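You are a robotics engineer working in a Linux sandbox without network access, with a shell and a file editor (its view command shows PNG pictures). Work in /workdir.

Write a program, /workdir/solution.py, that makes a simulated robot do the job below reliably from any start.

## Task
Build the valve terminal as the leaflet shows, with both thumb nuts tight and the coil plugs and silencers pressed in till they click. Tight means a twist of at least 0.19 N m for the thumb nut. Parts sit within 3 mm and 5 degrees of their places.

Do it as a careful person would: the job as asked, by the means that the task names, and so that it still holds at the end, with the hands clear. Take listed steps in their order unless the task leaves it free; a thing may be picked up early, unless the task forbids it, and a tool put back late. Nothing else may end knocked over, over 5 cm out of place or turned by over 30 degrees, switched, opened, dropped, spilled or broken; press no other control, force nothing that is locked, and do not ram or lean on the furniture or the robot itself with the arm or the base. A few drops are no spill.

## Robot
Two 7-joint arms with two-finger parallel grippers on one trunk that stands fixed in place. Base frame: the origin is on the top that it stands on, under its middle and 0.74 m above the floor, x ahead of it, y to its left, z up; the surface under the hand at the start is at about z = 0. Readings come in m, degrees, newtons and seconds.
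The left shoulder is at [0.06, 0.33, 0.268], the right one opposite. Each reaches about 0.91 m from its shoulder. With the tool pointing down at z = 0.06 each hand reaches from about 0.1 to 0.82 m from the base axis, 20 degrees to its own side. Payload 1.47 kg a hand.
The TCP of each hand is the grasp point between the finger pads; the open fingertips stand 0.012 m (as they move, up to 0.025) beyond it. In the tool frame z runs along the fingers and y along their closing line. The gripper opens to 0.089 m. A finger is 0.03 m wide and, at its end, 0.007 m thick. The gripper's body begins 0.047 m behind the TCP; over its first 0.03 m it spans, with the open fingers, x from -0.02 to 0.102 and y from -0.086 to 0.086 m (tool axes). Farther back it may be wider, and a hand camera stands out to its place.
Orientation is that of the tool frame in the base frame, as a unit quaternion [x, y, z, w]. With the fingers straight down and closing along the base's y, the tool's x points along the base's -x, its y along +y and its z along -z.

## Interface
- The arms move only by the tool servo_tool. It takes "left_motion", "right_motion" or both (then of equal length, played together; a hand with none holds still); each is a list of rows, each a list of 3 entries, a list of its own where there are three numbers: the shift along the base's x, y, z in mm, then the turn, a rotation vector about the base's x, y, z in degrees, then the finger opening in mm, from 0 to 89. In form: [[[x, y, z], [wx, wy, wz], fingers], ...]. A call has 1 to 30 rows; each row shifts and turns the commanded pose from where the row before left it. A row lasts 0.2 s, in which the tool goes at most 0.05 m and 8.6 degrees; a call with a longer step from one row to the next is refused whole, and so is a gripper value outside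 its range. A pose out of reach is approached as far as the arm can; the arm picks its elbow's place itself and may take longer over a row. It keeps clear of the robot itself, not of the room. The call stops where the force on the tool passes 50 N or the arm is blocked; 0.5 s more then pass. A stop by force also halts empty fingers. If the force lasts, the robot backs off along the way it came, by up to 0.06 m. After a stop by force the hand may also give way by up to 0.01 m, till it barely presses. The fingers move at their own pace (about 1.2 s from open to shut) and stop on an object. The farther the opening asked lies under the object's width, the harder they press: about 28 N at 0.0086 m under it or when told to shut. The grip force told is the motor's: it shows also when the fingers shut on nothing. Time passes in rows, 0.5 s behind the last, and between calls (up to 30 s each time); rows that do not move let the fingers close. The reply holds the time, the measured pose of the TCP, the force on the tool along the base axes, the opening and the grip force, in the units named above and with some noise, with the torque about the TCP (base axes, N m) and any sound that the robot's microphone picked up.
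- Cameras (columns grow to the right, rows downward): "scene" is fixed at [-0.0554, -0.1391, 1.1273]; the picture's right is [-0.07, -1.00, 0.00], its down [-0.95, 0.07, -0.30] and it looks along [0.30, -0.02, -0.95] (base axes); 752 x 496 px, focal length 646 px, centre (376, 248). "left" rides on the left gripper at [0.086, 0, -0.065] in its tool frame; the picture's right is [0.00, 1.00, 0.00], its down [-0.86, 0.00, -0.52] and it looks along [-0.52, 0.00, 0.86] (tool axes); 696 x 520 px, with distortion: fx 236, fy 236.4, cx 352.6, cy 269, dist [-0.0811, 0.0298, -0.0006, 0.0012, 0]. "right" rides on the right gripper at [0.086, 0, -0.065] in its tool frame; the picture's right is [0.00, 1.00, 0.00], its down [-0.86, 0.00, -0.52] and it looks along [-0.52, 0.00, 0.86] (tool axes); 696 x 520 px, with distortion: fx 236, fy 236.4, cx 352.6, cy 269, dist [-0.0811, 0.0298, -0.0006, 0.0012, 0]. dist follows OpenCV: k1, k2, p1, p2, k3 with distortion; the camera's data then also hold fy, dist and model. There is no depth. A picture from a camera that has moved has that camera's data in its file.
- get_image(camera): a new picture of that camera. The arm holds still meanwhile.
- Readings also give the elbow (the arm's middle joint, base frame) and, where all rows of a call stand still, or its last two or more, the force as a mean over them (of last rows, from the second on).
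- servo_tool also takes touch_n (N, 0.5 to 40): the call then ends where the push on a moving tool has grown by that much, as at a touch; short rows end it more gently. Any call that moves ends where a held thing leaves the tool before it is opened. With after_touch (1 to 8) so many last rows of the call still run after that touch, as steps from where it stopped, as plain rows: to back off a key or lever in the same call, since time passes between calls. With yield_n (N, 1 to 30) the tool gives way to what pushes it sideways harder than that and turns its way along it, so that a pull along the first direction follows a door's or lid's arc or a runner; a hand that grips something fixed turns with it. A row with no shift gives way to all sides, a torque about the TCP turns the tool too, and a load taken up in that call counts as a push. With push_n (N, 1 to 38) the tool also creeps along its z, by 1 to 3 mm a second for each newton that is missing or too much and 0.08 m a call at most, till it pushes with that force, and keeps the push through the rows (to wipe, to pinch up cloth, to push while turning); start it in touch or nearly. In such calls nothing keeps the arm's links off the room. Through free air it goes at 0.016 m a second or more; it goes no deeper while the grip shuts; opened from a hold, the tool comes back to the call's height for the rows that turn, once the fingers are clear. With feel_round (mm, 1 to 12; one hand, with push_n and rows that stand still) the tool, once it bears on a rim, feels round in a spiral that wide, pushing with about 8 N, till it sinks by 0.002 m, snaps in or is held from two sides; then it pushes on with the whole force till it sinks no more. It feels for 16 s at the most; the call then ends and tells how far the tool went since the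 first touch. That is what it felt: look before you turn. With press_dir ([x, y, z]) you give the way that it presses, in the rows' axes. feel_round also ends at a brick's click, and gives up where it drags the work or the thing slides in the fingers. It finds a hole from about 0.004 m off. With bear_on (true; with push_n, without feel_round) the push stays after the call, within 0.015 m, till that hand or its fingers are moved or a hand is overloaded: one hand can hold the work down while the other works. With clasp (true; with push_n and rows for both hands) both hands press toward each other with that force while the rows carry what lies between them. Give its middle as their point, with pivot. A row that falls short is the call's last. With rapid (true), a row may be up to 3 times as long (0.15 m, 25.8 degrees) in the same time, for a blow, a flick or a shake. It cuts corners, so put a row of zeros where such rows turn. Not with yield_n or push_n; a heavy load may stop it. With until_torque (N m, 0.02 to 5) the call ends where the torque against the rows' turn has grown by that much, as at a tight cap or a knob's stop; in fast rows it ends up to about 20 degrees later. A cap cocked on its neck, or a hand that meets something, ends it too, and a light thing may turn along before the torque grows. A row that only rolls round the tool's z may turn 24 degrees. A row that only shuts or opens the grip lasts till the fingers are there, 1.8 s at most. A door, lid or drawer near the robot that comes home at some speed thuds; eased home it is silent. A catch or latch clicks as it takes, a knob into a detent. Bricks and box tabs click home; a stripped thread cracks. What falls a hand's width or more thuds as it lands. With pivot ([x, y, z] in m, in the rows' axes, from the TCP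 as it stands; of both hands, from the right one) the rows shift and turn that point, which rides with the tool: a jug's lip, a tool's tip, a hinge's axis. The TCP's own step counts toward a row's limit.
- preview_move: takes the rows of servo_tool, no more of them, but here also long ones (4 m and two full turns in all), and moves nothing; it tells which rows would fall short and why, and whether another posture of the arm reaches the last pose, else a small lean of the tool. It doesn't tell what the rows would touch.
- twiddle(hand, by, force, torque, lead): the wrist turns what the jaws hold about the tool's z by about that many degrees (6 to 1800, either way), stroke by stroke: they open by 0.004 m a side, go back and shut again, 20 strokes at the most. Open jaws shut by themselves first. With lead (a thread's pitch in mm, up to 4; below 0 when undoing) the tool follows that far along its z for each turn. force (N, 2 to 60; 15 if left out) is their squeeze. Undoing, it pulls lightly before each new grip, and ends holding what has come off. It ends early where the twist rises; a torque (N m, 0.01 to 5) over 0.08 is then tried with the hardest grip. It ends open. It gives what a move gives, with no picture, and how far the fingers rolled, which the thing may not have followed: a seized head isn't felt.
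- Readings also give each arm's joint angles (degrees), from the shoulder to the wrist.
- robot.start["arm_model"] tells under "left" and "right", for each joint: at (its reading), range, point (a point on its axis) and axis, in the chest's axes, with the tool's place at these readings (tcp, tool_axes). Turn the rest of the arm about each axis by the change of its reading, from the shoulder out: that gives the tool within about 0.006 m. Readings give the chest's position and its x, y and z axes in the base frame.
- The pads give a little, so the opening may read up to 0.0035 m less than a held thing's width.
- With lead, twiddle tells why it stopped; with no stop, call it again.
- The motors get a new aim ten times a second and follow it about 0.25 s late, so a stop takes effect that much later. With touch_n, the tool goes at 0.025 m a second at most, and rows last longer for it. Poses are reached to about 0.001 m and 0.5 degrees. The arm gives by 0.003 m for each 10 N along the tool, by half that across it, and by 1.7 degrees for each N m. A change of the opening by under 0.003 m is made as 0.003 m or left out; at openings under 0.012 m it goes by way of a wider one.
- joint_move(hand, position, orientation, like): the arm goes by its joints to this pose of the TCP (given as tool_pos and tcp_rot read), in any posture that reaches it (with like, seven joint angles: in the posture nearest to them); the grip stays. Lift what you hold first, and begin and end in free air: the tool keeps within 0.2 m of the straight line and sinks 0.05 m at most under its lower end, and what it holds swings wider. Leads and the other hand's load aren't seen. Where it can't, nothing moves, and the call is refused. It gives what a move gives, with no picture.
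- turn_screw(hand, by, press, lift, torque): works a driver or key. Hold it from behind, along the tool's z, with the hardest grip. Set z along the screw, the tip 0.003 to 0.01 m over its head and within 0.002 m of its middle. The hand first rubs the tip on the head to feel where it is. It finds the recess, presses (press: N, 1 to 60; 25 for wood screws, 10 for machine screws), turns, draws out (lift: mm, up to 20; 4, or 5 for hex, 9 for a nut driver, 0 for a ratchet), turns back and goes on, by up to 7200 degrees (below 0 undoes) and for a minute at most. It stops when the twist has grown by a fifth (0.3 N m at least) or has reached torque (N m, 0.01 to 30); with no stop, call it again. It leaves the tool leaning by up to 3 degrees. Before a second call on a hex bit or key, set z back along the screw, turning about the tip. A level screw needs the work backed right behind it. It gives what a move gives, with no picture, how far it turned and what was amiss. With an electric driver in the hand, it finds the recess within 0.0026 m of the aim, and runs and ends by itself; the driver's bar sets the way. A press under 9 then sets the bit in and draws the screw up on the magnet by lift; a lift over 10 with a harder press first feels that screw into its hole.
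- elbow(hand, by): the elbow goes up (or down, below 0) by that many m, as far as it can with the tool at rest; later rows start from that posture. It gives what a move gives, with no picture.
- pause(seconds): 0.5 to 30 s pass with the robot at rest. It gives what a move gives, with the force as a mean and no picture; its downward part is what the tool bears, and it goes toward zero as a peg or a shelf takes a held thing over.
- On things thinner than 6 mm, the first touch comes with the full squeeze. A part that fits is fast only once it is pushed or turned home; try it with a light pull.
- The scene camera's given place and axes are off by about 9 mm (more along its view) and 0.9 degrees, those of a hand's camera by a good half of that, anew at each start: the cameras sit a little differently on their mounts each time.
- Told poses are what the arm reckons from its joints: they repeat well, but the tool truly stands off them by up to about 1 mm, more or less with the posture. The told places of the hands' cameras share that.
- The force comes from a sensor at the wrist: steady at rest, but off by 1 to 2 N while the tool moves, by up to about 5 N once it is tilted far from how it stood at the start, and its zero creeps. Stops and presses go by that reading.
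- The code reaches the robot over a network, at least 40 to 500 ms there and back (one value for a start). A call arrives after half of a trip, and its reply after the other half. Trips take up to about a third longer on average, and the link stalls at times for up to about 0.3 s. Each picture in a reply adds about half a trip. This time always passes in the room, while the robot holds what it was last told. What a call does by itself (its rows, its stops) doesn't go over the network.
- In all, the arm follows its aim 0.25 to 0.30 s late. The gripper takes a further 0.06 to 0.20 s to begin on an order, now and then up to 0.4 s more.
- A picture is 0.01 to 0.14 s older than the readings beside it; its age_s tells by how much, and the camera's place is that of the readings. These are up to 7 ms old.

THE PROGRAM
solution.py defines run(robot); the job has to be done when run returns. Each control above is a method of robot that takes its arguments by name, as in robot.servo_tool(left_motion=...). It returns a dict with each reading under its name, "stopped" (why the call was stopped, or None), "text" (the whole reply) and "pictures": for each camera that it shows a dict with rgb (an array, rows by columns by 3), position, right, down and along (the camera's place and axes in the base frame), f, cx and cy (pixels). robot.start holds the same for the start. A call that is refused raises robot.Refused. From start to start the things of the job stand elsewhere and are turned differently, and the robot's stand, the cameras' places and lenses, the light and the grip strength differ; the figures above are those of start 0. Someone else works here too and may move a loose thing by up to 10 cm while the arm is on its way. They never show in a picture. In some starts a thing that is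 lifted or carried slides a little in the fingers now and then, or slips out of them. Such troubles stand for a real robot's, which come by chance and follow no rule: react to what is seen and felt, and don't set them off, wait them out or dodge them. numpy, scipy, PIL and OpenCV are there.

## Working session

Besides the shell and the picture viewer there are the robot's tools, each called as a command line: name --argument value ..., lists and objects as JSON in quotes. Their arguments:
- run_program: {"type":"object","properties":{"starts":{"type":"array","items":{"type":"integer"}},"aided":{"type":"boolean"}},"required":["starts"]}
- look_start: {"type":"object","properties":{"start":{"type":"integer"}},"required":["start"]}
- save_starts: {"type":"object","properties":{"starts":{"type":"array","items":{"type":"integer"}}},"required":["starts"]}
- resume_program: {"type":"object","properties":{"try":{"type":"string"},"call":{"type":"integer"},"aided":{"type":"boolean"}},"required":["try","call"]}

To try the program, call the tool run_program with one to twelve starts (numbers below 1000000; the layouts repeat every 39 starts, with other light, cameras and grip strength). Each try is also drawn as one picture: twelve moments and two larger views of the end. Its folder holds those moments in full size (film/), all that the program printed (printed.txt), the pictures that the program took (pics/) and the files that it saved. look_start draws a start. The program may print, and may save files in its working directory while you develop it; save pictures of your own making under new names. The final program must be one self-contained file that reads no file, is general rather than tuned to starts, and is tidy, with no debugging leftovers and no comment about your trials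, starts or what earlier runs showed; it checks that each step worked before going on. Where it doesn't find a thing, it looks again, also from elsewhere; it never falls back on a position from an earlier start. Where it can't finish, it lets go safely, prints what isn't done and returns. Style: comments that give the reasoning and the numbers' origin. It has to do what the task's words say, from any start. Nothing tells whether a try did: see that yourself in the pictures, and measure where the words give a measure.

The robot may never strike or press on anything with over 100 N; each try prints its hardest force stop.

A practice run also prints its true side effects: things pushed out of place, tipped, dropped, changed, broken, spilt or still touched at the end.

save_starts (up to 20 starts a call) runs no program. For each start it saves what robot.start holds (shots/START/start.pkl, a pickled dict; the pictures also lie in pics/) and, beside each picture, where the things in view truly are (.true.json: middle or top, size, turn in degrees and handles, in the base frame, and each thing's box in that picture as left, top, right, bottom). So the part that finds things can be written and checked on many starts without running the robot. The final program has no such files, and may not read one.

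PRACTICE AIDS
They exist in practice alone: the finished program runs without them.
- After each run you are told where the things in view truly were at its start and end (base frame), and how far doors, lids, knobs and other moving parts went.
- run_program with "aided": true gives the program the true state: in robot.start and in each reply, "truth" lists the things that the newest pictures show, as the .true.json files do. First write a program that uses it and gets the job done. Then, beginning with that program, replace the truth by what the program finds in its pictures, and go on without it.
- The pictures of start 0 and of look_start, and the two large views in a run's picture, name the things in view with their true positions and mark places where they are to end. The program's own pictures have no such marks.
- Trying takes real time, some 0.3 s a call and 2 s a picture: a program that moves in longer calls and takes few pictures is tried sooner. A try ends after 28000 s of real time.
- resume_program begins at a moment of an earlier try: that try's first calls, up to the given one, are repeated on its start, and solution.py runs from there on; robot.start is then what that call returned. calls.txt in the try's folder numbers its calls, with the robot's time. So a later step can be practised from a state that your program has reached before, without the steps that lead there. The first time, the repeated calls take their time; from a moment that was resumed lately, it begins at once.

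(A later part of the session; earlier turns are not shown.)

```bash
cd /workdir && cat src/00_head.py src/10_shapes.py src/20_parts.py
```

```text
"""Builds the valve terminal of the leaflet with two arms and their hand cameras.

Lengths are millimetres, angles degrees, forces newtons; a pose is a 4 x 4 matrix.
"""
import contextlib
import copy
import functools
import itertools
from collections import Counter, namedtuple

import cv2
import numpy as np
from scipy.ndimage import uniform_filter
from scipy.optimize import least_squares
from scipy.spatial.transform import Rotation

X, Y, Z = np.eye(3)


class Setback(Exception):
    """A step did not work out; the caller may look again and try anew."""


# ---------------------------------------------------------------- poses

def shift(x=0.0, y=0.0, z=0.0):
    pose = np.eye(4)
    pose[:3, 3] = x, y, z
    return pose


def turn(vector):
    """The rotation about a vector by as many degrees as it is long."""
    pose = np.eye(4)
    pose[:3, :3] = cv2.Rodrigues(np.radians(np.asarray(vector, float)))[0]
    return pose


def frame(x, y, z, origin):
    """The pose with these axes, made exactly square."""
    u, _, v = np.linalg.svd(np.column_stack([x, y, z]))
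    pose = shift(*origin)
    pose[:3, :3] = u @ v
    return pose


def inverse(pose):
    back = np.eye(4)
    back[:3, :3] = pose[:3, :3].T
    back[:3, 3] = -pose[:3, 3] @ pose[:3, :3]
    return back


def apply(pose, points):
    """Points (n x 3) moved by one pose, or by each of a stack of poses."""
    points = np.asarray(points, float)
    if points.ndim == 1:
        return pose[..., :3, :3] @ points + pose[..., :3, 3]
    return points @ np.swapaxes(pose[..., :3, :3], -1, -2) + pose[..., None, :3, 3]


def difference(start, end):
    """The shift and the rotation vector, in base axes, from one pose to another."""
    spin = Rotation.from_matrix(end[..., :3, :3] @ np.swapaxes(start[..., :3, :3], -1, -2))
    return np.concatenate([end[..., :3, 3] - start[..., :3, 3], spin.as_rotvec(degrees=True)], -1)


def moved(pose, step):
    """The pose after a step as difference() gives it."""
    result = turn(step[3:]) @ pose
    result[:3, 3] = pose[:3, 3] + step[:3]
    return result


def raised(pose, height):
    return shift(z=height) @ pose


def length(vectors):
    return np.linalg.norm(vectors, axis=-1)


def unit(vectors):
    return vectors / np.maximum(length(vectors), 1e-9)[..., None]


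def heading(pose):
    """The angle of a pose's x axis about the vertical."""
    return np.degrees(np.arctan2(pose[1, 0], pose[0, 0]))


# ---------------------------------------------------------------- colours and shapes

# Each material as the hand cameras show it, measured against the table so that light and camera drop out.
# Shade and glare change how bright and how saturated it looks, but not its hue. The columns are:
# hue, its scatter; log brightness and saturation in deep shade, and in glare; the saturation's scatter.
PALETTE = {"table": (39, 0.013, -0.60, 0.18, 0.22, 0.12, 0.020), "light": (39, 0.020, -0.80, 0.14, 0.50, -0.01, 0.035),
           "dark": (40, 0.025, -1.40, 0.13, 0.00, 0.00, 0.050), "black": (30, 0.040, -1.80, 0.14, -0.70, 0.00, 0.065),
           "brass": (42, 0.040, -1.00, 0.62, 0.50, 0.34, 0.120), "brown": (29, 0.020, -1.00, 0.68, -0.35, 0.48, 0.075),
           "orange": (23, 0.022, -1.20, 0.86, -0.05, 0.70, 0.130), "red": (-3, 0.060, -1.40, 1.10, -0.05, 0.85, 0.270),
           "blue": (-140, 0.040, -1.30, 0.60, -0.10, 0.65, 0.230), "glint": (55, 0.050, 0.25, 0.20, 0.70, 0.05, 0.150)}

# A box, or an upright rod, with rounded edges. Without a colour it only hides things and is in the way.
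Solid = namedtuple("Solid", "is_rod centre half colour rounding")


def box(xs, ys, zs, colour=None, rounding=0.0):
    low, high = np.sort([xs, ys, zs]).T.astype(float)
    return Solid(False, (low + high) / 2, (high - low) / 2, colour, rounding)


def rod(x, y, radius, zs, colour=None, rounding=0.0):
    return box((x - radius, x + radius), (y - radius, y + radius), zs, colour, rounding)._replace(is_rod=True)


def spheres_in(solid, radius):
    """Spheres (x, y, z, r) of at most this radius that fill a solid."""
    radius = min(radius, solid.half.min())
    reach = solid.half - radius
    lines = [np.linspace(-a, a, int(np.ceil(2 * a / (1.4 * radius) - 1e-6)) + 1) for a in reach]
    centres = np.array(list(itertools.product(*lines)))
    if solid.is_rod:
        centres[:, :2] *= np.minimum(1, reach[0] / np.maximum(length(centres[:, :2]), 1e-9))[:, None]
    return np.column_stack([centres + solid.centre, np.full(len(centres), radius)])


def carry(pose, spheres):
    """Spheres moved by one pose or by each of a stack of poses."""
    centres = apply(pose, spheres[:, :3])
    return np.concatenate([centres, np.broadcast_to(spheres[:, 3:], centres.shape[:-1] + (1,))], -1)


class Obstacles:
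    """Posed solids, kept in arrays for distances and lines of sight."""

    def __init__(self, posed):
        posed = list(posed)
        self.into = np.array([inverse(pose @ shift(*s.centre)) for pose, s in posed]).reshape(-1, 4, 4)
        self.centre = np.array([apply(pose, s.centre) for pose, s in posed]).reshape(-1, 3)
        self.half = np.array([s.half for _, s in posed]).reshape(-1, 3)
        self.is_rod = np.array([s.is_rod for _, s in posed], bool)
        self.extent = np.einsum("mji,mj->mi", np.abs(self.into[:, :3, :3]), self.half)

    def clearance(self, spheres, most=40.0):
        """For each set of spheres (... x n x 4), its least distance from any solid, capped at most."""
        flat = spheres.reshape(-1, 4)
        least = np.full(len(flat), most)
        low, high = flat[:, :3] - flat[:, 3:] - most, flat[:, :3] + flat[:, 3:] + most
        near = ((self.centre + self.extent > low.min(0)) & (self.centre - self.extent < high.max(0))).all(1)
        for k in np.flatnonzero(near):
            rows = np.flatnonzero(((high > self.centre[k] - self.extent[k])
                                   & (low < self.centre[k] + self.extent[k])).all(1))
            local = np.abs(apply(self.into[k], flat[rows, :3]))
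            if self.is_rod[k]:
                local = np.column_stack([length(local[:, :2]), local[:, 2]])
            beyond = local - self.half[k, 3 - local.shape[1]:]
            distance = length(np.maximum(beyond, 0)) + np.minimum(beyond.max(1), 0) - flat[rows, 3]
            least[rows] = np.minimum(least[rows], distance)
        return least.reshape(spheres.shape[:-1]).min(-1)

    def cast(self, eye, rays, grown=0.0, owners=-1):
        """How far each ray from the eye goes till it meets a solid (taken larger by grown) other than its owner, and which."""
        depth, struck = np.full(len(rays), np.inf), np.full(len(rays), -1)
        to_centre, radius = self.centre - eye, length(self.half + abs(grown))
        least = np.sqrt(np.maximum((to_centre ** 2).sum(1) - radius ** 2, 0)) - 1e9 * (length(to_centre) < radius)
        near = to_centre @ rays.T > least[:, None]
        for k in np.flatnonzero(near.any(1) & (self.half + grown > 0).all(1)):
            rows = np.flatnonzero(near[k] & (owners != k))
            start, half = apply(self.into[k], eye), self.half[k] + grown
            way = self.into[k, :3, :3] @ rays[rows].T + 1e-12
            first, second = (-half - start)[:, None] / way, (half - start)[:, None] / way
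            enter, leave = np.minimum(first, second).max(0), np.maximum(first, second).min(0)
            if self.is_rod[k]:
                square = (way[:2] ** 2).sum(0)
                middle = -(start[:2] @ way[:2]) / square
                root = np.sqrt(np.maximum(middle ** 2 - (start[:2] @ start[:2] - half[0] ** 2) / square, 0))
                enter, leave = np.maximum(enter, middle - root), np.minimum(leave, middle + root)
            nearer = (enter < leave) & (leave > 0) & (enter < depth[rows])
            depth[rows[nearer]], struck[rows[nearer]] = enter[nearer], k
        return depth, struck

    def hide(self, eye, points, grown=0.0, owners=-1):
        """Which points lie behind a solid, seen from the eye."""
        return self.cast(eye, unit(points - eye), grown, owners)[0] < length(points - eye) - 0.3


def steps_along(half, spacing):
    """Even steps from -half to half, none at the very ends."""
    count = max(1, round(2 * half / spacing)) if half > 0 else 0
    return (np.arange(count) + 0.5) * 2 * half / max(count, 1) - half


def lattice(count):
    """Points spread evenly, and in no rows, over the square from -1 to 1."""
    order = np.arange(max(1, round(count))) + 0.5
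    return 2 * np.column_stack([order / len(order), order * 0.618034 % 1]) - 1


def spoke(angle):
    return np.array([np.cos(angle), np.sin(angle), 0.0])


def edge_samples(solid, spacing):
    """Rows of a point on an edge and the normals of the two faces that meet there."""
    centre, half = solid.centre, solid.half
    clear = half - solid.rounding - 0.8  # the blur rounds off corners
    if solid.is_rod:  # its side counts as many narrow faces, so that two of their edges outline it
        radius, facet = half[0], np.pi / 24
        rims = [np.r_[centre + radius * spoke(a) + end * half[2] * Z, spoke(a), end * Z]
                for end in (-1, 1) for a in steps_along(np.pi, spacing / radius)]
        return rims + [np.r_[centre + radius * spoke(a) + t * Z, spoke(a - facet), spoke(a + facet)]
                       for a in steps_along(np.pi, 2 * facet) for t in steps_along(clear[2], spacing)]
    return [np.r_[centre + half * (first * a + second * b) + t * c, first * a, second * b]
            for a, b, c in ((X, Y, Z), (Y, Z, X), (Z, X, Y)) for first, second in itertools.product((-1, 1), repeat=2)
            for t in steps_along(clear @ c, spacing)]


def face_samples(solid, patch):
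    """Rows of a point on a face and the face's normal times the area, about one patch, that the point stands for."""
    centre, half = solid.centre, solid.half
    if solid.is_rod:
        radius, side, end = half[0], 4 * np.pi * half[0] * half[2], np.pi * half[0] ** 2
        round_it, on_it = lattice(side / patch), lattice(end / patch)
        rows = [np.r_[centre + radius * spoke(np.pi * v) + u * half[2] * Z, spoke(np.pi * v) * side / len(round_it)]
                for u, v in round_it]
        return rows + [np.r_[centre + radius * np.sqrt((u + 1) / 2) * spoke(np.pi * v) + way * half[2] * Z,
                             way * Z * end / len(on_it)] for way in (-1, 1) for u, v in on_it]
    rows = []
    for a, b, c in ((X, Y, Z), (Y, Z, X), (Z, X, Y)):
        area = 4 * (half @ a) * (half @ b)
        points = lattice(area / patch)
        rows += [np.r_[centre + half * (u * a + v * b + way * c), way * c * area / len(points)]
                 for way in (-1, 1) for u, v in points]
    return rows


BEARINGS = np.array([np.sqrt(1 - u * u) * spoke(np.pi * v) + u * Z for u, v in lattice(120)])  # all round a sphere


class Shape:
    """A rigid thing made of solids, with points along its edges and over its faces for matching pictures."""

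    def __init__(self, name, solids, spacing=1.0):
        self.name, self.solids = name, solids
        low = np.min([s.centre - s.half for s in solids], 0)
        high = np.max([s.centre + s.half for s in solids], 0)
        self.bounds = box(*zip(low, high))
        self.middle = self.bounds.centre
        self.own = Obstacles((np.eye(4), s) for s in solids)
        painted = [(index, solid) for index, solid in enumerate(solids) if solid.colour]

        edges = np.array([np.append(row, index) for index, solid in painted for row in edge_samples(solid, spacing)])
        self.edge_points, self.edge_sides = edges[:, :3], edges[:, 3:9].reshape(-1, 2, 3)
        self.edge_solid = edges[:, 9].astype(int)
        is_corner = (self.edge_sides[:, 0] * self.edge_sides[:, 1]).sum(1) < 0.5
        self.edge_rounding = np.array([solid.rounding for solid in solids])[self.edge_solid] * is_corner

        patch = sum(8 * solid.half @ np.roll(solid.half, 1) for _, solid in painted) / 450  # about that many points in all
        faces = [(row, list(PALETTE).index(solid.colour)) for _, solid in painted for row in face_samples(solid, patch)]
        rows, self.face_colours = map(np.array, zip(*faces))
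        self.face_points, self.face_areas = rows[:, :3], rows[:, 3:]

    def around(self, point, radius):
        """The same shape with only its edges near a point, which becomes its middle."""
        near, keep = copy.copy(self), length(self.edge_points - point) < radius
        for name in ("edge_points", "edge_sides", "edge_solid", "edge_rounding"):
            setattr(near, name, getattr(self, name)[keep])
        near.middle = point
        return near

    def _unhidden(self):
        lifted = self.face_points + 0.2 * unit(self.face_areas)
        return np.array([~self.own.hide(self.middle + 2000 * way, lifted) | (self.face_areas @ way < 0) for way in BEARINGS])

    def facing(self, eyes):
        """For some eyes in the shape's frame: each face point's area times the eye's height over its face; 0 if hidden."""
        over = eyes @ self.face_areas.T - (self.face_points * self.face_areas).sum(1)
        return over.clip(0) * self._unhidden[((eyes - self.middle) @ BEARINGS.T).argmax(1)]

    def outline(self, eye):
        """The visible outline of each solid from an eye in the shape's frame: points, outward ways, solids."""
        facing = (self.edge_sides @ eye - np.einsum("nsi,ni->ns", self.edge_sides, self.edge_points)) > 0
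        rows = np.flatnonzero(facing[:, 0] != facing[:, 1])
        points, sides = self.edge_points[rows], self.edge_sides[rows]
        outward = unit(np.cross(np.cross(sides[:, 0], sides[:, 1]), points - eye))
        outward *= np.sign((outward * sides.sum(1)).sum(1))[:, None]
        points = points + self.edge_rounding[rows, None] * (outward - sides.sum(1))
        seen = ~np.any([self.own.hide(eye, points + aside * outward - unit(points - eye), -0.05, self.edge_solid[rows])
                        for aside in (-0.3, 0.7)], 0)
        return points[seen], outward[seen], self.edge_solid[rows][seen], np.cross(sides[:, 0], sides[:, 1])[seen]
# ---------------------------------------------------------------- the kit, as measured in close pictures

# The manifold's frame: origin on the table under its middle, x from station 1 to 5, y to the back.
DECK = 30.0
STATIONS = [-72.0, -36.0, 0.0, 36.0, 72.0]
STUDS = [(-121.8, -11.9), (121.8, -11.9)]
PORTS = [(-155.0, 18.0), (155.0, 18.0)]
SLEEVE_TOP, STUD_TOP, PORT_TOP = 59.0, 81.0, 46.4

GASKETS = Shape("gaskets", [box((x - 10.3, x + 10.3), (-26.3, 26.3), (DECK, DECK + 0.15), "black") for x in STATIONS], spacing=2.0)
MANIFOLD = Shape("manifold", [
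    box((-188.2, 188.2), (-45, 45), (0, 5), "dark", 0.6),
    box((-170, 170), (-34, 34), (5, DECK), "light", 1.6),
    *GASKETS.solids,
    *[rod(x, y, 2.5, (DECK, DECK + 6)) for x in STATIONS for y in (-19.5, 19.5)],
    *[rod(x, y, 5.0, (DECK, SLEEVE_TOP)) for x, y in STUDS],
    *[rod(x, y, 3.0, (SLEEVE_TOP, STUD_TOP)) for x, y in STUDS],
    *[rod(x, y, 8.0, (DECK, PORT_TOP - 4)) for x, y in PORTS],
    *[rod(x, y, 8.0, (PORT_TOP - 4, PORT_TOP), "blue", 0.5) for x, y in PORTS],
    *[box((x - 1, x + 11), (-53, -33), (10, 24)) for x in STATIONS]], spacing=2.0)

# Each part's frame stands as the part does when fitted, with the origin under its middle.
COIL_Y, COIL_TOP, SPIGOT_TOP = 16.0, 52.0, 59.2


def valve(name, colour):
    return Shape(name, [
        box((-10.9, 10.9), (-26.8, 26.8), (0, 30), colour, 0.8),
        box((-10.7, 10.7), (COIL_Y - 10.7, COIL_Y + 10.7), (30, COIL_TOP), "black", 1.5),
        box((-4.3, 4.3), (COIL_Y - 4.3, COIL_Y + 4.3), (COIL_TOP, SPIGOT_TOP), "brass", 1.0)])


WHITE_VALVE, BLUE_VALVE = valve("white valve", "light"), valve("blue valve", "blue")
BLOCK = Shape("blanking block", [box((-10.9, 10.9), (-26.8, 26.8), (0, 30), "black", 0.8)])
BAR = Shape("clamp bar", [box((-132.8, 132.8), (-6.9, 6.9), (0, 10), "red", 0.5),
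                          *[rod(x, 0, 3.6, (10, 10.1), "red") for x, _ in STUDS]], spacing=1.5)
NUT = Shape("thumb nut", [rod(0, 0, 12.3, (5.2, 17), "brass", 0.5), rod(0, 0, 7, (0, 5.2), "brass"),
                          rod(0, 0, 3, (17, 17.1), "black"), rod(0, 0, 3, (-0.1, 0), "black")])
PLUG = Shape("coil plug", [box((-8.85, 8.85), (-8.85, 8.85), (0, 21.9), "orange", 0.6), rod(0, 0, 5.2, (21.9, 27), "black", 0.8)])
STEM = 13.7
SILENCER = Shape("silencer", [rod(0, 0, 2.9, (0, STEM), "light", 0.8), rod(0, 0, 8.4, (STEM, 20.4), "light", 0.3),
                              rod(0, 0, 7.7, (20.4, 35), "brown", 0.3), rod(0, 0, 7.2, (35, 49.5), "brown", 1.5)])
HOLDER = Shape("silencer holder", [box((-45, 45), (-16, 16), (0, 18), "dark", 0.5)], spacing=1.5)
SKYLINE = box((-83, 83), (-27, 27), (0, 109))  # the room on the manifold that the valves with their plugs come to take


def leaflet(pose, grown=0.0):
    """The leaflet as posed solids: its floor, the sheet that leans back from the floor's front, and the prop behind that."""
    floor = box((-210 - grown, 210 + grown), (-99.5, 99.5), (0, 1))
    sheet = box((-210 - grown, 210 + grown), (-grown, 4 + 2 * grown), (0, 304 + grown))
    prop = box((-150 - grown, 150 + grown), (45, 96 + grown), (0, 255 + grown))
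    return [(pose, floor), (pose @ shift(y=-99.5) @ turn(-30 * X), sheet), (pose, prop)]


# The work place round the manifold: the table's top, the wall behind it, and the side tables with what stands on them.
TABLE = box((-615, 615), (-380, 415), (-30, 0), "table")
SURROUNDINGS = [box((-1500, 1500), (415, 700), (0, 1500)),
                box((-1500, -650), (-600, 415), (0, 300)), box((650, 1500), (-600, 415), (0, 300))]
# The leaflet stands about 260 behind the manifold, turned by up to 15 degrees; till it is found, this is kept free.
LEAFLET_ZONE = [(shift(y=100) @ turn(-20 * X), box((-370, 370), (0, 40), (0, 285))), (np.eye(4), box((-370, 370), (200, 415), (0, 268)))]
```

```bash
cd /workdir && cat src/30_robot.py src/40_vision.py src/45_evidence.py
```

```text
# ---------------------------------------------------------------- the robot's body

DOWN = np.diag([-1.0, 1.0, -1.0, 1.0])  # fingers down, the camera on the robot's side
WIDEST = 89.0
FINGER_HALF = 15.0


def tip_reach(opening):
    """How far the fingertips stand beyond the TCP: they swing on 55 mm links, 12 mm out when open, 25 at most."""
    return np.sqrt(55.0 ** 2 - (opening / 2 - 9.0) ** 2) - 29.8


def finger_solids(opening):
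    """Both fingers with their knuckles in the tool frame, each with the sphere size that models it."""
    tip, inner = tip_reach(opening), opening / 2
    pieces = [(FINGER_HALF, 0, 7, -16, 0, 3.5), (FINGER_HALF + 1, 0, 13, -42, -16, 6.5),
              (18, 0, 20, -60, -40, 10), (12, 15, 50, -76, -52, 12)]
    return [(box((-wide, wide), (side * (inner + near), side * (inner + far)), (tip + back, tip + front)), radius)
            for side in (-1, 1) for wide, near, far, back, front, radius in pieces]


# The gripper's body and wrist, its camera with the stalk, and the box on its other side.
HAND_BODY = np.vstack([
    spheres_in(box((-24, 24), (-58, 58), (-100, -47)), 22), spheres_in(box((-35, 35), (-52, 52), (-160, -90)), 35),
    spheres_in(rod(0, 0, 44, (-280, -130)), 44), spheres_in(box((68, 106), (-19, 19), (-88, -47)), 15),
    [[45, 0, -115, 14], [65, 0, -100, 14]], spheres_in(box((-62, -28), (-24, 24), (-124, -74)), 14)])


HAND_HULL = np.array([[0, 0, -10, 62], [0, 0, -95, 75], [86, 0, -68, 34]], float)  # all of it, roughly


@functools.lru_cache
def hand_spheres(opening):
    corners = [(x, side * (opening / 2 + y), tip_reach(opening), 0)
               for x in (-FINGER_HALF, FINGER_HALF) for side in (-1, 1) for y in (0, 7)]
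    return np.vstack([spheres_in(solid, radius) for solid, radius in finger_solids(opening)] + [corners, HAND_BODY])


# The trunk: its round foot, the bracket on it, and the room that its mast takes up.
TRUNK = [rod(0, 0, 50, (0, 70)), box((-105, 62), (-32, 32), (55, 100)), box((-330, -20), (-45, 45), (90, 900))]


class Chain:
    """One arm's kinematics, from the model that the robot tells."""

    def __init__(self, model, chest):
        self.rest = np.array(model["at"])
        self.low, self.high = np.array(model["range"]).T
        self.points = apply(chest, 1000 * np.array(model["point"]))
        self.axes = unit(np.array(model["axis"]) @ chest[:3, :3].T)
        self.tool = chest @ frame(*model["tool_axes"], 1000 * np.array(model["tcp"]))
        self.cross = np.cross(np.eye(3), self.axes[:, None])
        self.shoulder = self.points[0]
        x, y, z = self.shoulder
        self.column = [rod(x, y, 66, (0, 16)), rod(x, y, 54, (0, z)), rod(x, y, 72, (z - 55, z + 55)),
                       box((x - 115, x), (y - 25, y + 25), (0, 50))]

    def links(self, joints):
        """How each of the seven links has moved from its told rest, for a stack of postures."""
        angle = np.radians(joints - self.rest)[..., None, None]
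        each = np.zeros(joints.shape + (4, 4))
        each[..., :3, :3] = np.eye(3) + np.sin(angle) * self.cross + (1 - np.cos(angle)) * (self.cross @ self.cross)
        each[..., :3, 3] = self.points - (each[..., :3, :3] @ self.points[..., None])[..., 0]
        each[..., 3, 3] = 1
        for k in range(1, 7):
            each[:, k] = each[:, k - 1] @ each[:, k]
        return each

    def joint_places(self, links):
        return (links[..., :3, :3] @ self.points[..., None])[..., 0] + links[..., :3, 3]

    def tool_poses(self, joints):
        return self.links(joints)[:, 6] @ self.tool

    def solve(self, targets, joints, steps, easing=0):
        """Damped least squares from a stack of postures; also tells which of them got there.

        In the first few steps, as many as easing says, the elbow swings to take joints away from their ends.
        """
        lever = 250.0  # mm that count as much as a radian
        for step in range(steps + 1):
            links = self.links(joints)
            tool = links[:, 6] @ self.tool
            error = difference(tool, np.broadcast_to(targets, tool.shape))
            arrived = (length(error[:, :3]) < 0.3) & (length(error[:, 3:]) < 0.1)
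            if step == steps or (arrived.all() and step >= easing):
                return joints, arrived
            error[:, 3:] = np.radians(error[:, 3:]) * lever
            axes = (links[..., :3, :3] @ self.axes[..., None])[..., 0]
            slope = np.concatenate([np.cross(axes, tool[:, None, :3, 3] - self.joint_places(links)), axes * lever], -1)
            normal = np.swapaxes(slope, 1, 2) @ slope + 60.0 * np.eye(6)
            wish = 0.7 * np.radians(np.clip(joints, self.low + 30, self.high - 30) - joints)[..., None] * (step < easing)
            change = np.degrees(wish + slope @ np.linalg.solve(normal, error[..., None] - np.swapaxes(slope, 1, 2) @ wish))[..., 0]
            joints = joints + change * np.minimum(1, 35 / np.maximum(np.abs(change).max(1), 1e-9))[:, None]

    def postures(self, target):
        """Postures all round the elbow's circle that reach a pose."""
        way = target[:3, 3] - self.shoulder
        bearing = np.degrees(np.arctan2(way[1], way[0]))
        sense = np.sign(self.axes[0, 2])  # the two arms count their roll joints in opposite senses
        seeds = np.array([[sense * (bearing + swing), -20 - 0.5 * abs(swing), -sense * swing, 135, roll, bend, 0.0]
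                          for swing in (-85, -65, -45, -25, -10, 0, 10, 25, 45, 65, 85)
                          for roll, bend in ((-sense * swing, 70), (90, 60), (-90, 60), (180 + sense * swing, -30))])
        tools = self.tool_poses(seeds)
        flange = (self.links(seeds)[:, 6, :3, :3] @ self.axes[6] * tools[:, :3, 2]).sum(1)
        seeds[:, 6] = flange * np.degrees(np.arctan2(tools[:, :3, 1] @ target[:3, 0], tools[:, :3, 0] @ target[:3, 0]))
        joints, arrived = self.solve(target, seeds, 22)
        joints = joints[arrived]
        twin = joints.copy()  # the shoulder reaches the same place bent the other way
        twin[:, [0, 2]] += 180
        twin[:, 1] *= -1
        middle = (self.low + self.high) / 2
        joints = (np.vstack([joints, twin]) - middle + 180) % 360 - 180 + middle
        cramped = joints[np.abs(self.slack(joints)) < 25]
        if len(cramped):
            eased, arrived = self.solve(target, cramped, 12, easing=8)
            joints = np.vstack([joints, eased[arrived]])
        return joints[self.slack(joints) > 0]

    def slack(self, joints):
        """How far the joint nearest to the end of its range is from it."""
        return np.minimum(joints - self.low, self.high - joints).min(-1)

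    def elbow_lean(self, joints):
        """By how many degrees the arm's plane leans from the upright."""
        places = self.joint_places(self.links(joints))
        normal = unit(np.cross(places[:, 3] - self.shoulder, places[:, 5] - self.shoulder))
        return np.degrees(np.arcsin(normal[:, 2]))

    def arm_spheres(self, joints):
        """Spheres round the links, from the upper arm (first five) by the forearm to the wrist (last three)."""
        places = self.joint_places(self.links(joints))
        layout = [(1, 2, 0.45, 62), (1, 2, 0.7, 62), (2, 3, 0.0, 65), (2, 3, 1.0, 85), (3, 4, 0.25, 75),
                  (3, 4, 0.5, 65), (3, 4, 0.75, 65), (3, 4, 1.0, 72)]
        return np.stack([np.column_stack([places[:, a] + part * (places[:, b] - places[:, a]), np.full(len(places), r)])
                         for a, b, part, r in layout], 1)


# ---------------------------------------------------------------- pictures

class Camera:
    """A hand camera: its lens, and where it sits on the hand, as told and as measured."""

    def __init__(self, picture, tool):
        self.focal = np.array([picture["f"], picture.get("fy", picture["f"])])
        self.centre = np.array([picture["cx"], picture["cy"]]) - 0.5  # told from the first pixel's corner
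        self.distortion = np.array(picture.get("dist", np.zeros(5)), float)
        self.told_mount = inverse(tool) @ self.told_pose(picture)
        self.mount = self.told_mount.copy()
        self.size = columns, rows = np.array(np.shape(picture["rgb"])[1::-1])
        self.coarse_rays = self.rays(np.stack(np.meshgrid(np.arange(0.5, columns, 2), np.arange(0.5, rows, 2)), -1))
        self.table_colour = None

    @staticmethod
    def told_pose(picture):
        return frame(picture["right"], picture["down"], picture["along"], 1000 * np.array(picture["position"]))

    def pixels(self, points):
        """Where points in the camera's frame show; those far outside the lens's field go far outside the picture."""
        k1, k2, p1, p2, k3 = self.distortion.tolist()
        depth = np.maximum(points[..., 2], 1e-3)
        x, y = np.clip(points[..., 0] / depth, -3, 3), np.clip(points[..., 1] / depth, -3, 3)
        r2 = x * x + y * y
        radial = 1 + r2 * (k1 + r2 * (k2 + r2 * k3))
        bent = [x * radial + 2 * p1 * x * y + p2 * (r2 + 2 * x * x), y * radial + p1 * (r2 + 2 * y * y) + 2 * p2 * x * y]
        return np.stack(bent, -1) * self.focal + self.centre

    def shows(self, pixels, border=3):
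        return ((pixels >= border) & (pixels < self.size - 1 - border)).all(-1)

    def rays(self, pixels):
        flat = ((np.asarray(pixels, float) - self.centre) / self.focal).reshape(-1, 1, 2)
        straight = cv2.undistortPointsIter(flat, np.eye(3), self.distortion, None, None, (cv2.TERM_CRITERIA_COUNT, 20, 0))
        return unit(np.column_stack([straight[:, 0], np.ones(len(flat))]))


class View:
    """One picture, with the pose and the opening of the hand that took it."""

    def __init__(self, camera, picture, opening):
        self.camera, self.opening = camera, opening
        self.tool = camera.told_pose(picture) @ inverse(camera.told_mount)
        self.rgb = cv2.GaussianBlur(np.asarray(picture["rgb"], np.float32), (0, 0), 0.6)
        self.shows, self.size = camera.shows, camera.size

    @property
    def pose(self):
        return self.tool @ self.camera.mount

    @property
    def eye(self):
        return self.pose[:3, 3]

    def pixels(self, points):
        return self.camera.pixels(apply(inverse(self.pose), points))

    def scale(self, point):
        """Pixels per mm at a point."""
        return self.camera.focal[0] / length(point - self.eye)

    def sample(self, image, pixels):
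        """The image's values at pixels (rows x columns x 2)."""
        return cv2.remap(image, pixels.astype(np.float32), None, cv2.INTER_LINEAR, borderMode=cv2.BORDER_REPLICATE)


# Where the picture's edges lie from a shape's outline: for each outline point its miss in pixels,
# how the outline moves when the point does (pixels per mm, base axes), and a weight of 0 to 1.
Match = namedtuple("Match", "points slopes misses weights solids")


def match_edges(view, shape, pose, cover, reach):
    """Looks across the outline, up to reach pixels either way, for the step in colour that belongs to it."""
    points, outward, solids, along = shape.outline(apply(inverse(pose), view.eye))
    points, outward, along = apply(pose, points), outward @ pose[:3, :3].T, unit(along) @ pose[:3, :3].T
    pixels = view.pixels(points)
    keep = view.shows(pixels)
    keep[keep] = ~cover.hide(view.eye, points[keep] - 2 * unit(points[keep] - view.eye), 0.6)
    points, outward, along, solids, pixels = points[keep], outward[keep], along[keep], solids[keep], pixels[keep]
    if not len(points):
        return Match(points, points, np.zeros(0), np.zeros(0), solids)
    motion = np.stack([(view.pixels(points + 0.05 * axis) - pixels) / 0.05 for axis in (X, Y, Z)], -1)
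    tangent = unit((motion @ along[..., None])[..., 0])
    normal = tangent[:, ::-1] * (1, -1)
    normal *= np.sign((normal * (motion @ outward[..., None])[..., 0]).sum(1))[:, None]

    offsets = np.arange(-np.ceil(reach) - 1, np.ceil(reach) + 1.25, 0.5)
    across = pixels[:, None] + offsets[:, None] * normal[:, None]
    profile = sum(view.sample(view.rgb, across + side * tangent[:, None]) for side in (-0.8, 0, 0.8)) / 3
    step = length(profile[:, 2:] - profile[:, :-2])
    before, strength, after = step[:, :-2], step[:, 1:-1], step[:, 2:]
    # Grain makes steps of 2 to 3 grey levels a pixel; beyond 10 an edge is as sure as it gets.
    merit = (strength >= before) * (strength > after) * strength / (strength + 10)
    merit = merit * np.exp(-0.5 * (offsets[2:-2] / (0.7 * reach)) ** 2)
    rows, best = np.arange(len(points)), merit.argmax(1)
    a, b, c = before[rows, best], strength[rows, best], after[rows, best]
    misses = offsets[2:-2][best] + 0.25 * np.clip((a - c) / np.minimum(a - 2 * b + c, -1e-6), -1, 1)
    weights = (merit[rows, best] > 0) * np.clip((b - 3) / 9, 0, 1)
    return Match(points, (normal[:, None] @ motion)[:, 0], misses, weights, solids)


def normal_equations(match, pivot, reach):
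    """Robust least-squares terms for a shift (mm) and a turn (degrees) of the matched points about a pivot."""
    slopes = np.hstack([match.slopes, np.radians(np.cross(match.points - pivot, match.slopes))])
    # Neighbouring points share their errors, so each counts as if it were good to a pixel only.
    weights = match.weights / (1 + (match.misses / (0.3 * reach)) ** 2) ** 2
    return slopes.T @ (slopes * weights[:, None]), slopes.T @ (weights * match.misses)


def stiffness(spread, axes=np.eye(4)):
    """The information that says: off by about spread (three shifts, three turns) along and about these axes."""
    both = np.kron(np.eye(2), axes[:3, :3])
    return both @ np.diag(1 / np.square(spread, dtype=float)) @ both.T


def fit_pose(shape, pose, sights, prior, reaches=(4, 3, 2, 2, 1.5, 1.5), expected=None):
    """Moves a pose till the outline lies on the edges in all sights, each a view with what covers the thing there.

    The prior holds the thing's middle near the expected pose, or near the first guess.
    """
    to_middle = shift(*shape.middle)
    middle, anchor = pose @ to_middle, (pose if expected is None else expected) @ to_middle
    for reach in reaches:
        hessian, pull = prior.copy(), prior @ difference(middle, anchor)
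        for view, cover in sights:
            match = match_edges(view, shape, middle @ inverse(to_middle), cover, reach)
            more_hessian, more_pull = normal_equations(match, middle[:3, 3], reach)
            hessian, pull = hessian + more_hessian, pull + more_pull
        middle = moved(middle, np.linalg.solve(hessian, pull))
    return middle @ inverse(to_middle)


def support(shape, pose, sights):
    """The share of a shape's visible outline that lies on edges in the pictures."""
    hits = []
    for view, cover in sights:
        match = match_edges(view, shape, pose, cover, 2)
        slack = 0.6 + 0.25 * view.scale(apply(pose, shape.middle))  # grain, and what the shape is off by
        hits += list(match.weights * (np.abs(match.misses) < slack))
    return sum(hits) / max(len(hits), 10)


def best_fit(view, shape, guesses, cover, prior):
    """Of the fits from several first guesses, the one with the most support, and that support."""
    poses = [fit_pose(shape, guess, [(view, cover)], prior, (5, 4, 3, 2, 1.5, 1.5)) for guess in guesses]
    return max(((pose, support(shape, pose, [(view, cover)])) for pose in poses), key=lambda fit: fit[1])
# ---------------------------------------------------------------- telling things by their colours

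SHADES = np.array(list(PALETTE.values()), np.float32)
TABLE_TOP, LIGHT, BRASS, GLINT = (list(PALETTE).index(name) for name in ("table", "light", "brass", "glint"))
STRAY = 1.5  # the density of colours that belong to no material, such as a blurred edge's; the materials' peak at 10 to 900
FARTHEST = 560.0  # from there a plug is seven pixels wide

# How a picture bears out a pose: the fit of its colours from -1 to 1, the share of it that shows,
# and how sharply it is seen (pixels per mm, marked down if partly hidden).
Appraisal = namedtuple("Appraisal", "fit share sharpness")


def density(tones, colours):
    """How common these tones (two chroma axes and log brightness) are on these materials."""
    hue, hue_scatter, dim, dim_saturation, bright, bright_saturation, scatter = np.moveaxis(SHADES[colours], -1, 0)
    cosine, sine = np.cos(np.radians(hue)), np.sin(np.radians(hue))
    u, v, light = np.moveaxis(tones, -1, 0)
    within = np.clip(light, dim, bright)
    saturation = dim_saturation + (within - dim) * ((bright_saturation - dim_saturation) / (bright - dim))
    off = (((v * cosine - u * sine) / hue_scatter) ** 2 + ((u * cosine + v * sine - saturation) / scatter) ** 2
           + ((light - within) / 0.12) ** 2)
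    return (1 + off / 6) ** -5 / (2 * np.pi * hue_scatter * scatter * (bright - dim))


class Evidence:
    """A picture read against the known scene, which is drawn at half size: how far off each pixel is, and how well explained."""

    def __init__(self, view, posed):
        self.view, self.posed, self.masks = view, [], {}
        self.rays = view.camera.coarse_rays @ view.pose[:3, :3].T
        self.shape = tuple(view.size[::-1] // 2)
        self.depth, self.colours = np.full(self.shape, np.inf), np.full(self.shape, -1)
        self.paint(posed)
        small = cv2.resize(view.rgb, self.shape[::-1], interpolation=cv2.INTER_AREA)
        table = small[(self.colours == TABLE_TOP) & (self.depth < 600)]
        if len(table) > 4000 or view.camera.table_colour is None:
            view.camera.table_colour = np.median(table if len(table) else small.reshape(-1, 3), axis=0)
        # Against a true grey, the table's beige has 7 % more red and 13 % less blue than green.
        rgb = (view.rgb + 6) * (np.float32([1.07, 1, 0.87]) / (view.camera.table_colour + 6))
        light = rgb.mean(2, keepdims=True)
        self.tones = np.dstack([rgb / light @ np.float32([[0.816, 0], [-0.408, 0.707], [-0.408, -0.707]]), np.log(light)])
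        self.coarse_tones = cv2.resize(self.tones, self.shape[::-1], interpolation=cv2.INTER_AREA)

    def paint(self, posed):
        """Draws more solids into the known scene."""
        self.posed += posed
        depth, struck = Obstacles(posed).cast(self.view.eye, self.rays)
        colours = np.array([list(PALETTE).index(solid.colour) if solid.colour else -1 for _, solid in posed] + [-1])
        nearer = depth.reshape(self.shape) < self.depth
        self.depth[nearer], self.colours[nearer] = depth.reshape(self.shape)[nearer], colours[struck].reshape(self.shape)[nearer]

    @staticmethod
    def gain(tones, colours, known):
        """From -1 to 1, how much better a material explains a tone than the known one; 0 where none is known."""
        new, old = density(tones, colours), density(tones, known)
        new = new + 0.5 * density(tones, GLINT) * (colours == BRASS)  # brass mirrors the lamp
        return (new - old - 0.3 * STRAY) / (new + old + STRAY) * (known >= 0)

    def judge(self, points, colours):
        """For points in the camera's frame: whether the picture can tell, and the gain of these materials there."""
        pixels = self.view.camera.pixels(points)
        column, row = np.clip(pixels + 0.5, 0, self.view.size - 1).astype(int).T
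        known = self.colours[row // 2, column // 2]
        judged = self.view.shows(pixels) & (length(points) < self.depth[row // 2, column // 2] + 4) & (known >= 0)
        return judged, judged * self.gain(self.tones[row, column], colours, known)

    def weigh(self, shape, poses):
        """For a stack of a shape's poses, in pixels: what each explains, what of it can be judged, and all of it."""
        relative = (inverse(self.view.pose) @ poses).astype(np.float32)
        facing = shape.facing(-(relative[:, None, :3, 3] @ relative[:, :3, :3])[:, 0])
        which, sample = np.nonzero(facing)
        points = apply(relative, shape.face_points)[which, sample].astype(np.float32)
        judged, gains = self.judge(points, shape.face_colours[sample])
        areas = facing[which, sample] * self.view.camera.focal[0] ** 2 / length(points) ** 3
        return [np.bincount(which, areas * share, len(poses)) for share in (gains, judged, 1)]

    def appraise(self, shape, pose):
        explained, judged, whole = (area[0] for area in self.weigh(shape, pose[None]))
        share = judged / max(whole, 1)
        return Appraisal(explained / max(judged, 1), share, self.view.scale(apply(pose, shape.middle)) * share ** 2)

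    def patches(self, colours, anywhere=False):
        """The patches on the table, or anywhere, that one of these materials explains far better: their areas and pixels."""
        found = np.zeros(self.shape, np.uint8)
        for colour in map(list(PALETTE).index, colours):
            ground = ((self.colours >= 0) & (self.colours != colour) if anywhere else self.colours == TABLE_TOP) & (self.depth < FARTHEST)
            # Round each known outline lies a fringe of blur, and of what the drawing misses.
            ground = cv2.erode(ground.astype(np.uint8), np.ones((3, 3))) > 0
            if (colour, anywhere) not in self.masks:
                self.masks[colour, anywhere] = np.zeros(self.shape, bool)
                self.masks[colour, anywhere][ground] = self.gain(self.coarse_tones[ground], colour, self.colours[ground]) > 0.5
            found |= self.masks[colour, anywhere] & ground
        labels = cv2.connectedComponents(cv2.morphologyEx(found, cv2.MORPH_OPEN, np.ones((2, 2))))[1].ravel()
        camera = self.view.camera
        sides = 2 * self.depth.ravel().clip(0, FARTHEST) * camera.coarse_rays[:, 2] ** 1.5 / camera.focal[0]
        return [(area, np.flatnonzero(labels == k)) for k, area in enumerate(np.bincount(labels, sides ** 2)) if k and area > 50]


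def planar(values):
    """A stack of poses from rows of x, y and a turn about z."""
    poses = np.tile(np.eye(4), (len(values), 1, 1))
    cosine, sine = np.cos(np.radians(values[:, 2])), np.sin(np.radians(values[:, 2]))
    poses[:, :2, 3], poses[:, 0, 0], poses[:, 0, 1], poses[:, 1, 0], poses[:, 1, 1] = values[:, :2], cosine, -sine, sine, cosine
    return poses


def spatial(values):
    """A stack of poses from rows that go on, after those of planar(), with a tilt about x and y and with z."""
    poses = planar(values)
    poses[:, :3, :3] = Rotation.from_rotvec(values[:, 3:] * (1, 1, 0), degrees=True).as_matrix() @ poses[:, :3, :3]
    poses[:, 2, 3] = values[:, 5]
    return poses


def climb(merit, values, half, steps=(3, 2.2, 1.7, 1.2, 0.9, 0.7), flips=False):
    """Breeds planar or spatial rows towards the highest merit, for a shape of these half sizes; gives the best and its merit."""
    chance, spread = np.random.default_rng(0), np.r_[np.sqrt(half[:2] / half[:2].min()), [60 / length(half)] * 3, 1]
    merits = merit(values)
    for step in steps:
        best = np.argsort(-merits)[:12]
        parents, (first, second, third) = values[best], chance.integers(len(best), size=(3, 70))
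        # The difference of two good rows points along the ridge that they lie on; a flip tries the shape's other ways round.
        between = parents[second] - parents[third]
        between[:, 2] = (between[:, 2] + 45) % 90 - 45
        children = parents[first // 2] + between * chance.random((70, 1))
        noise = chance.normal(0, step * spread[:values.shape[1]], children.shape)
        noise[:, :3] = (planar(children)[:, :3, :3] @ noise[:, :3, None])[..., 0]
        children += noise
        if flips:
            children[:9] = np.repeat(parents[:3], 3, 0)
            children[:9, 2] += np.tile([90, 180, 270], 3)
        values, merits = np.vstack([parents, children]), np.append(merits[best], merit(children))
    return values[merits.argmax()], merits.max()
```

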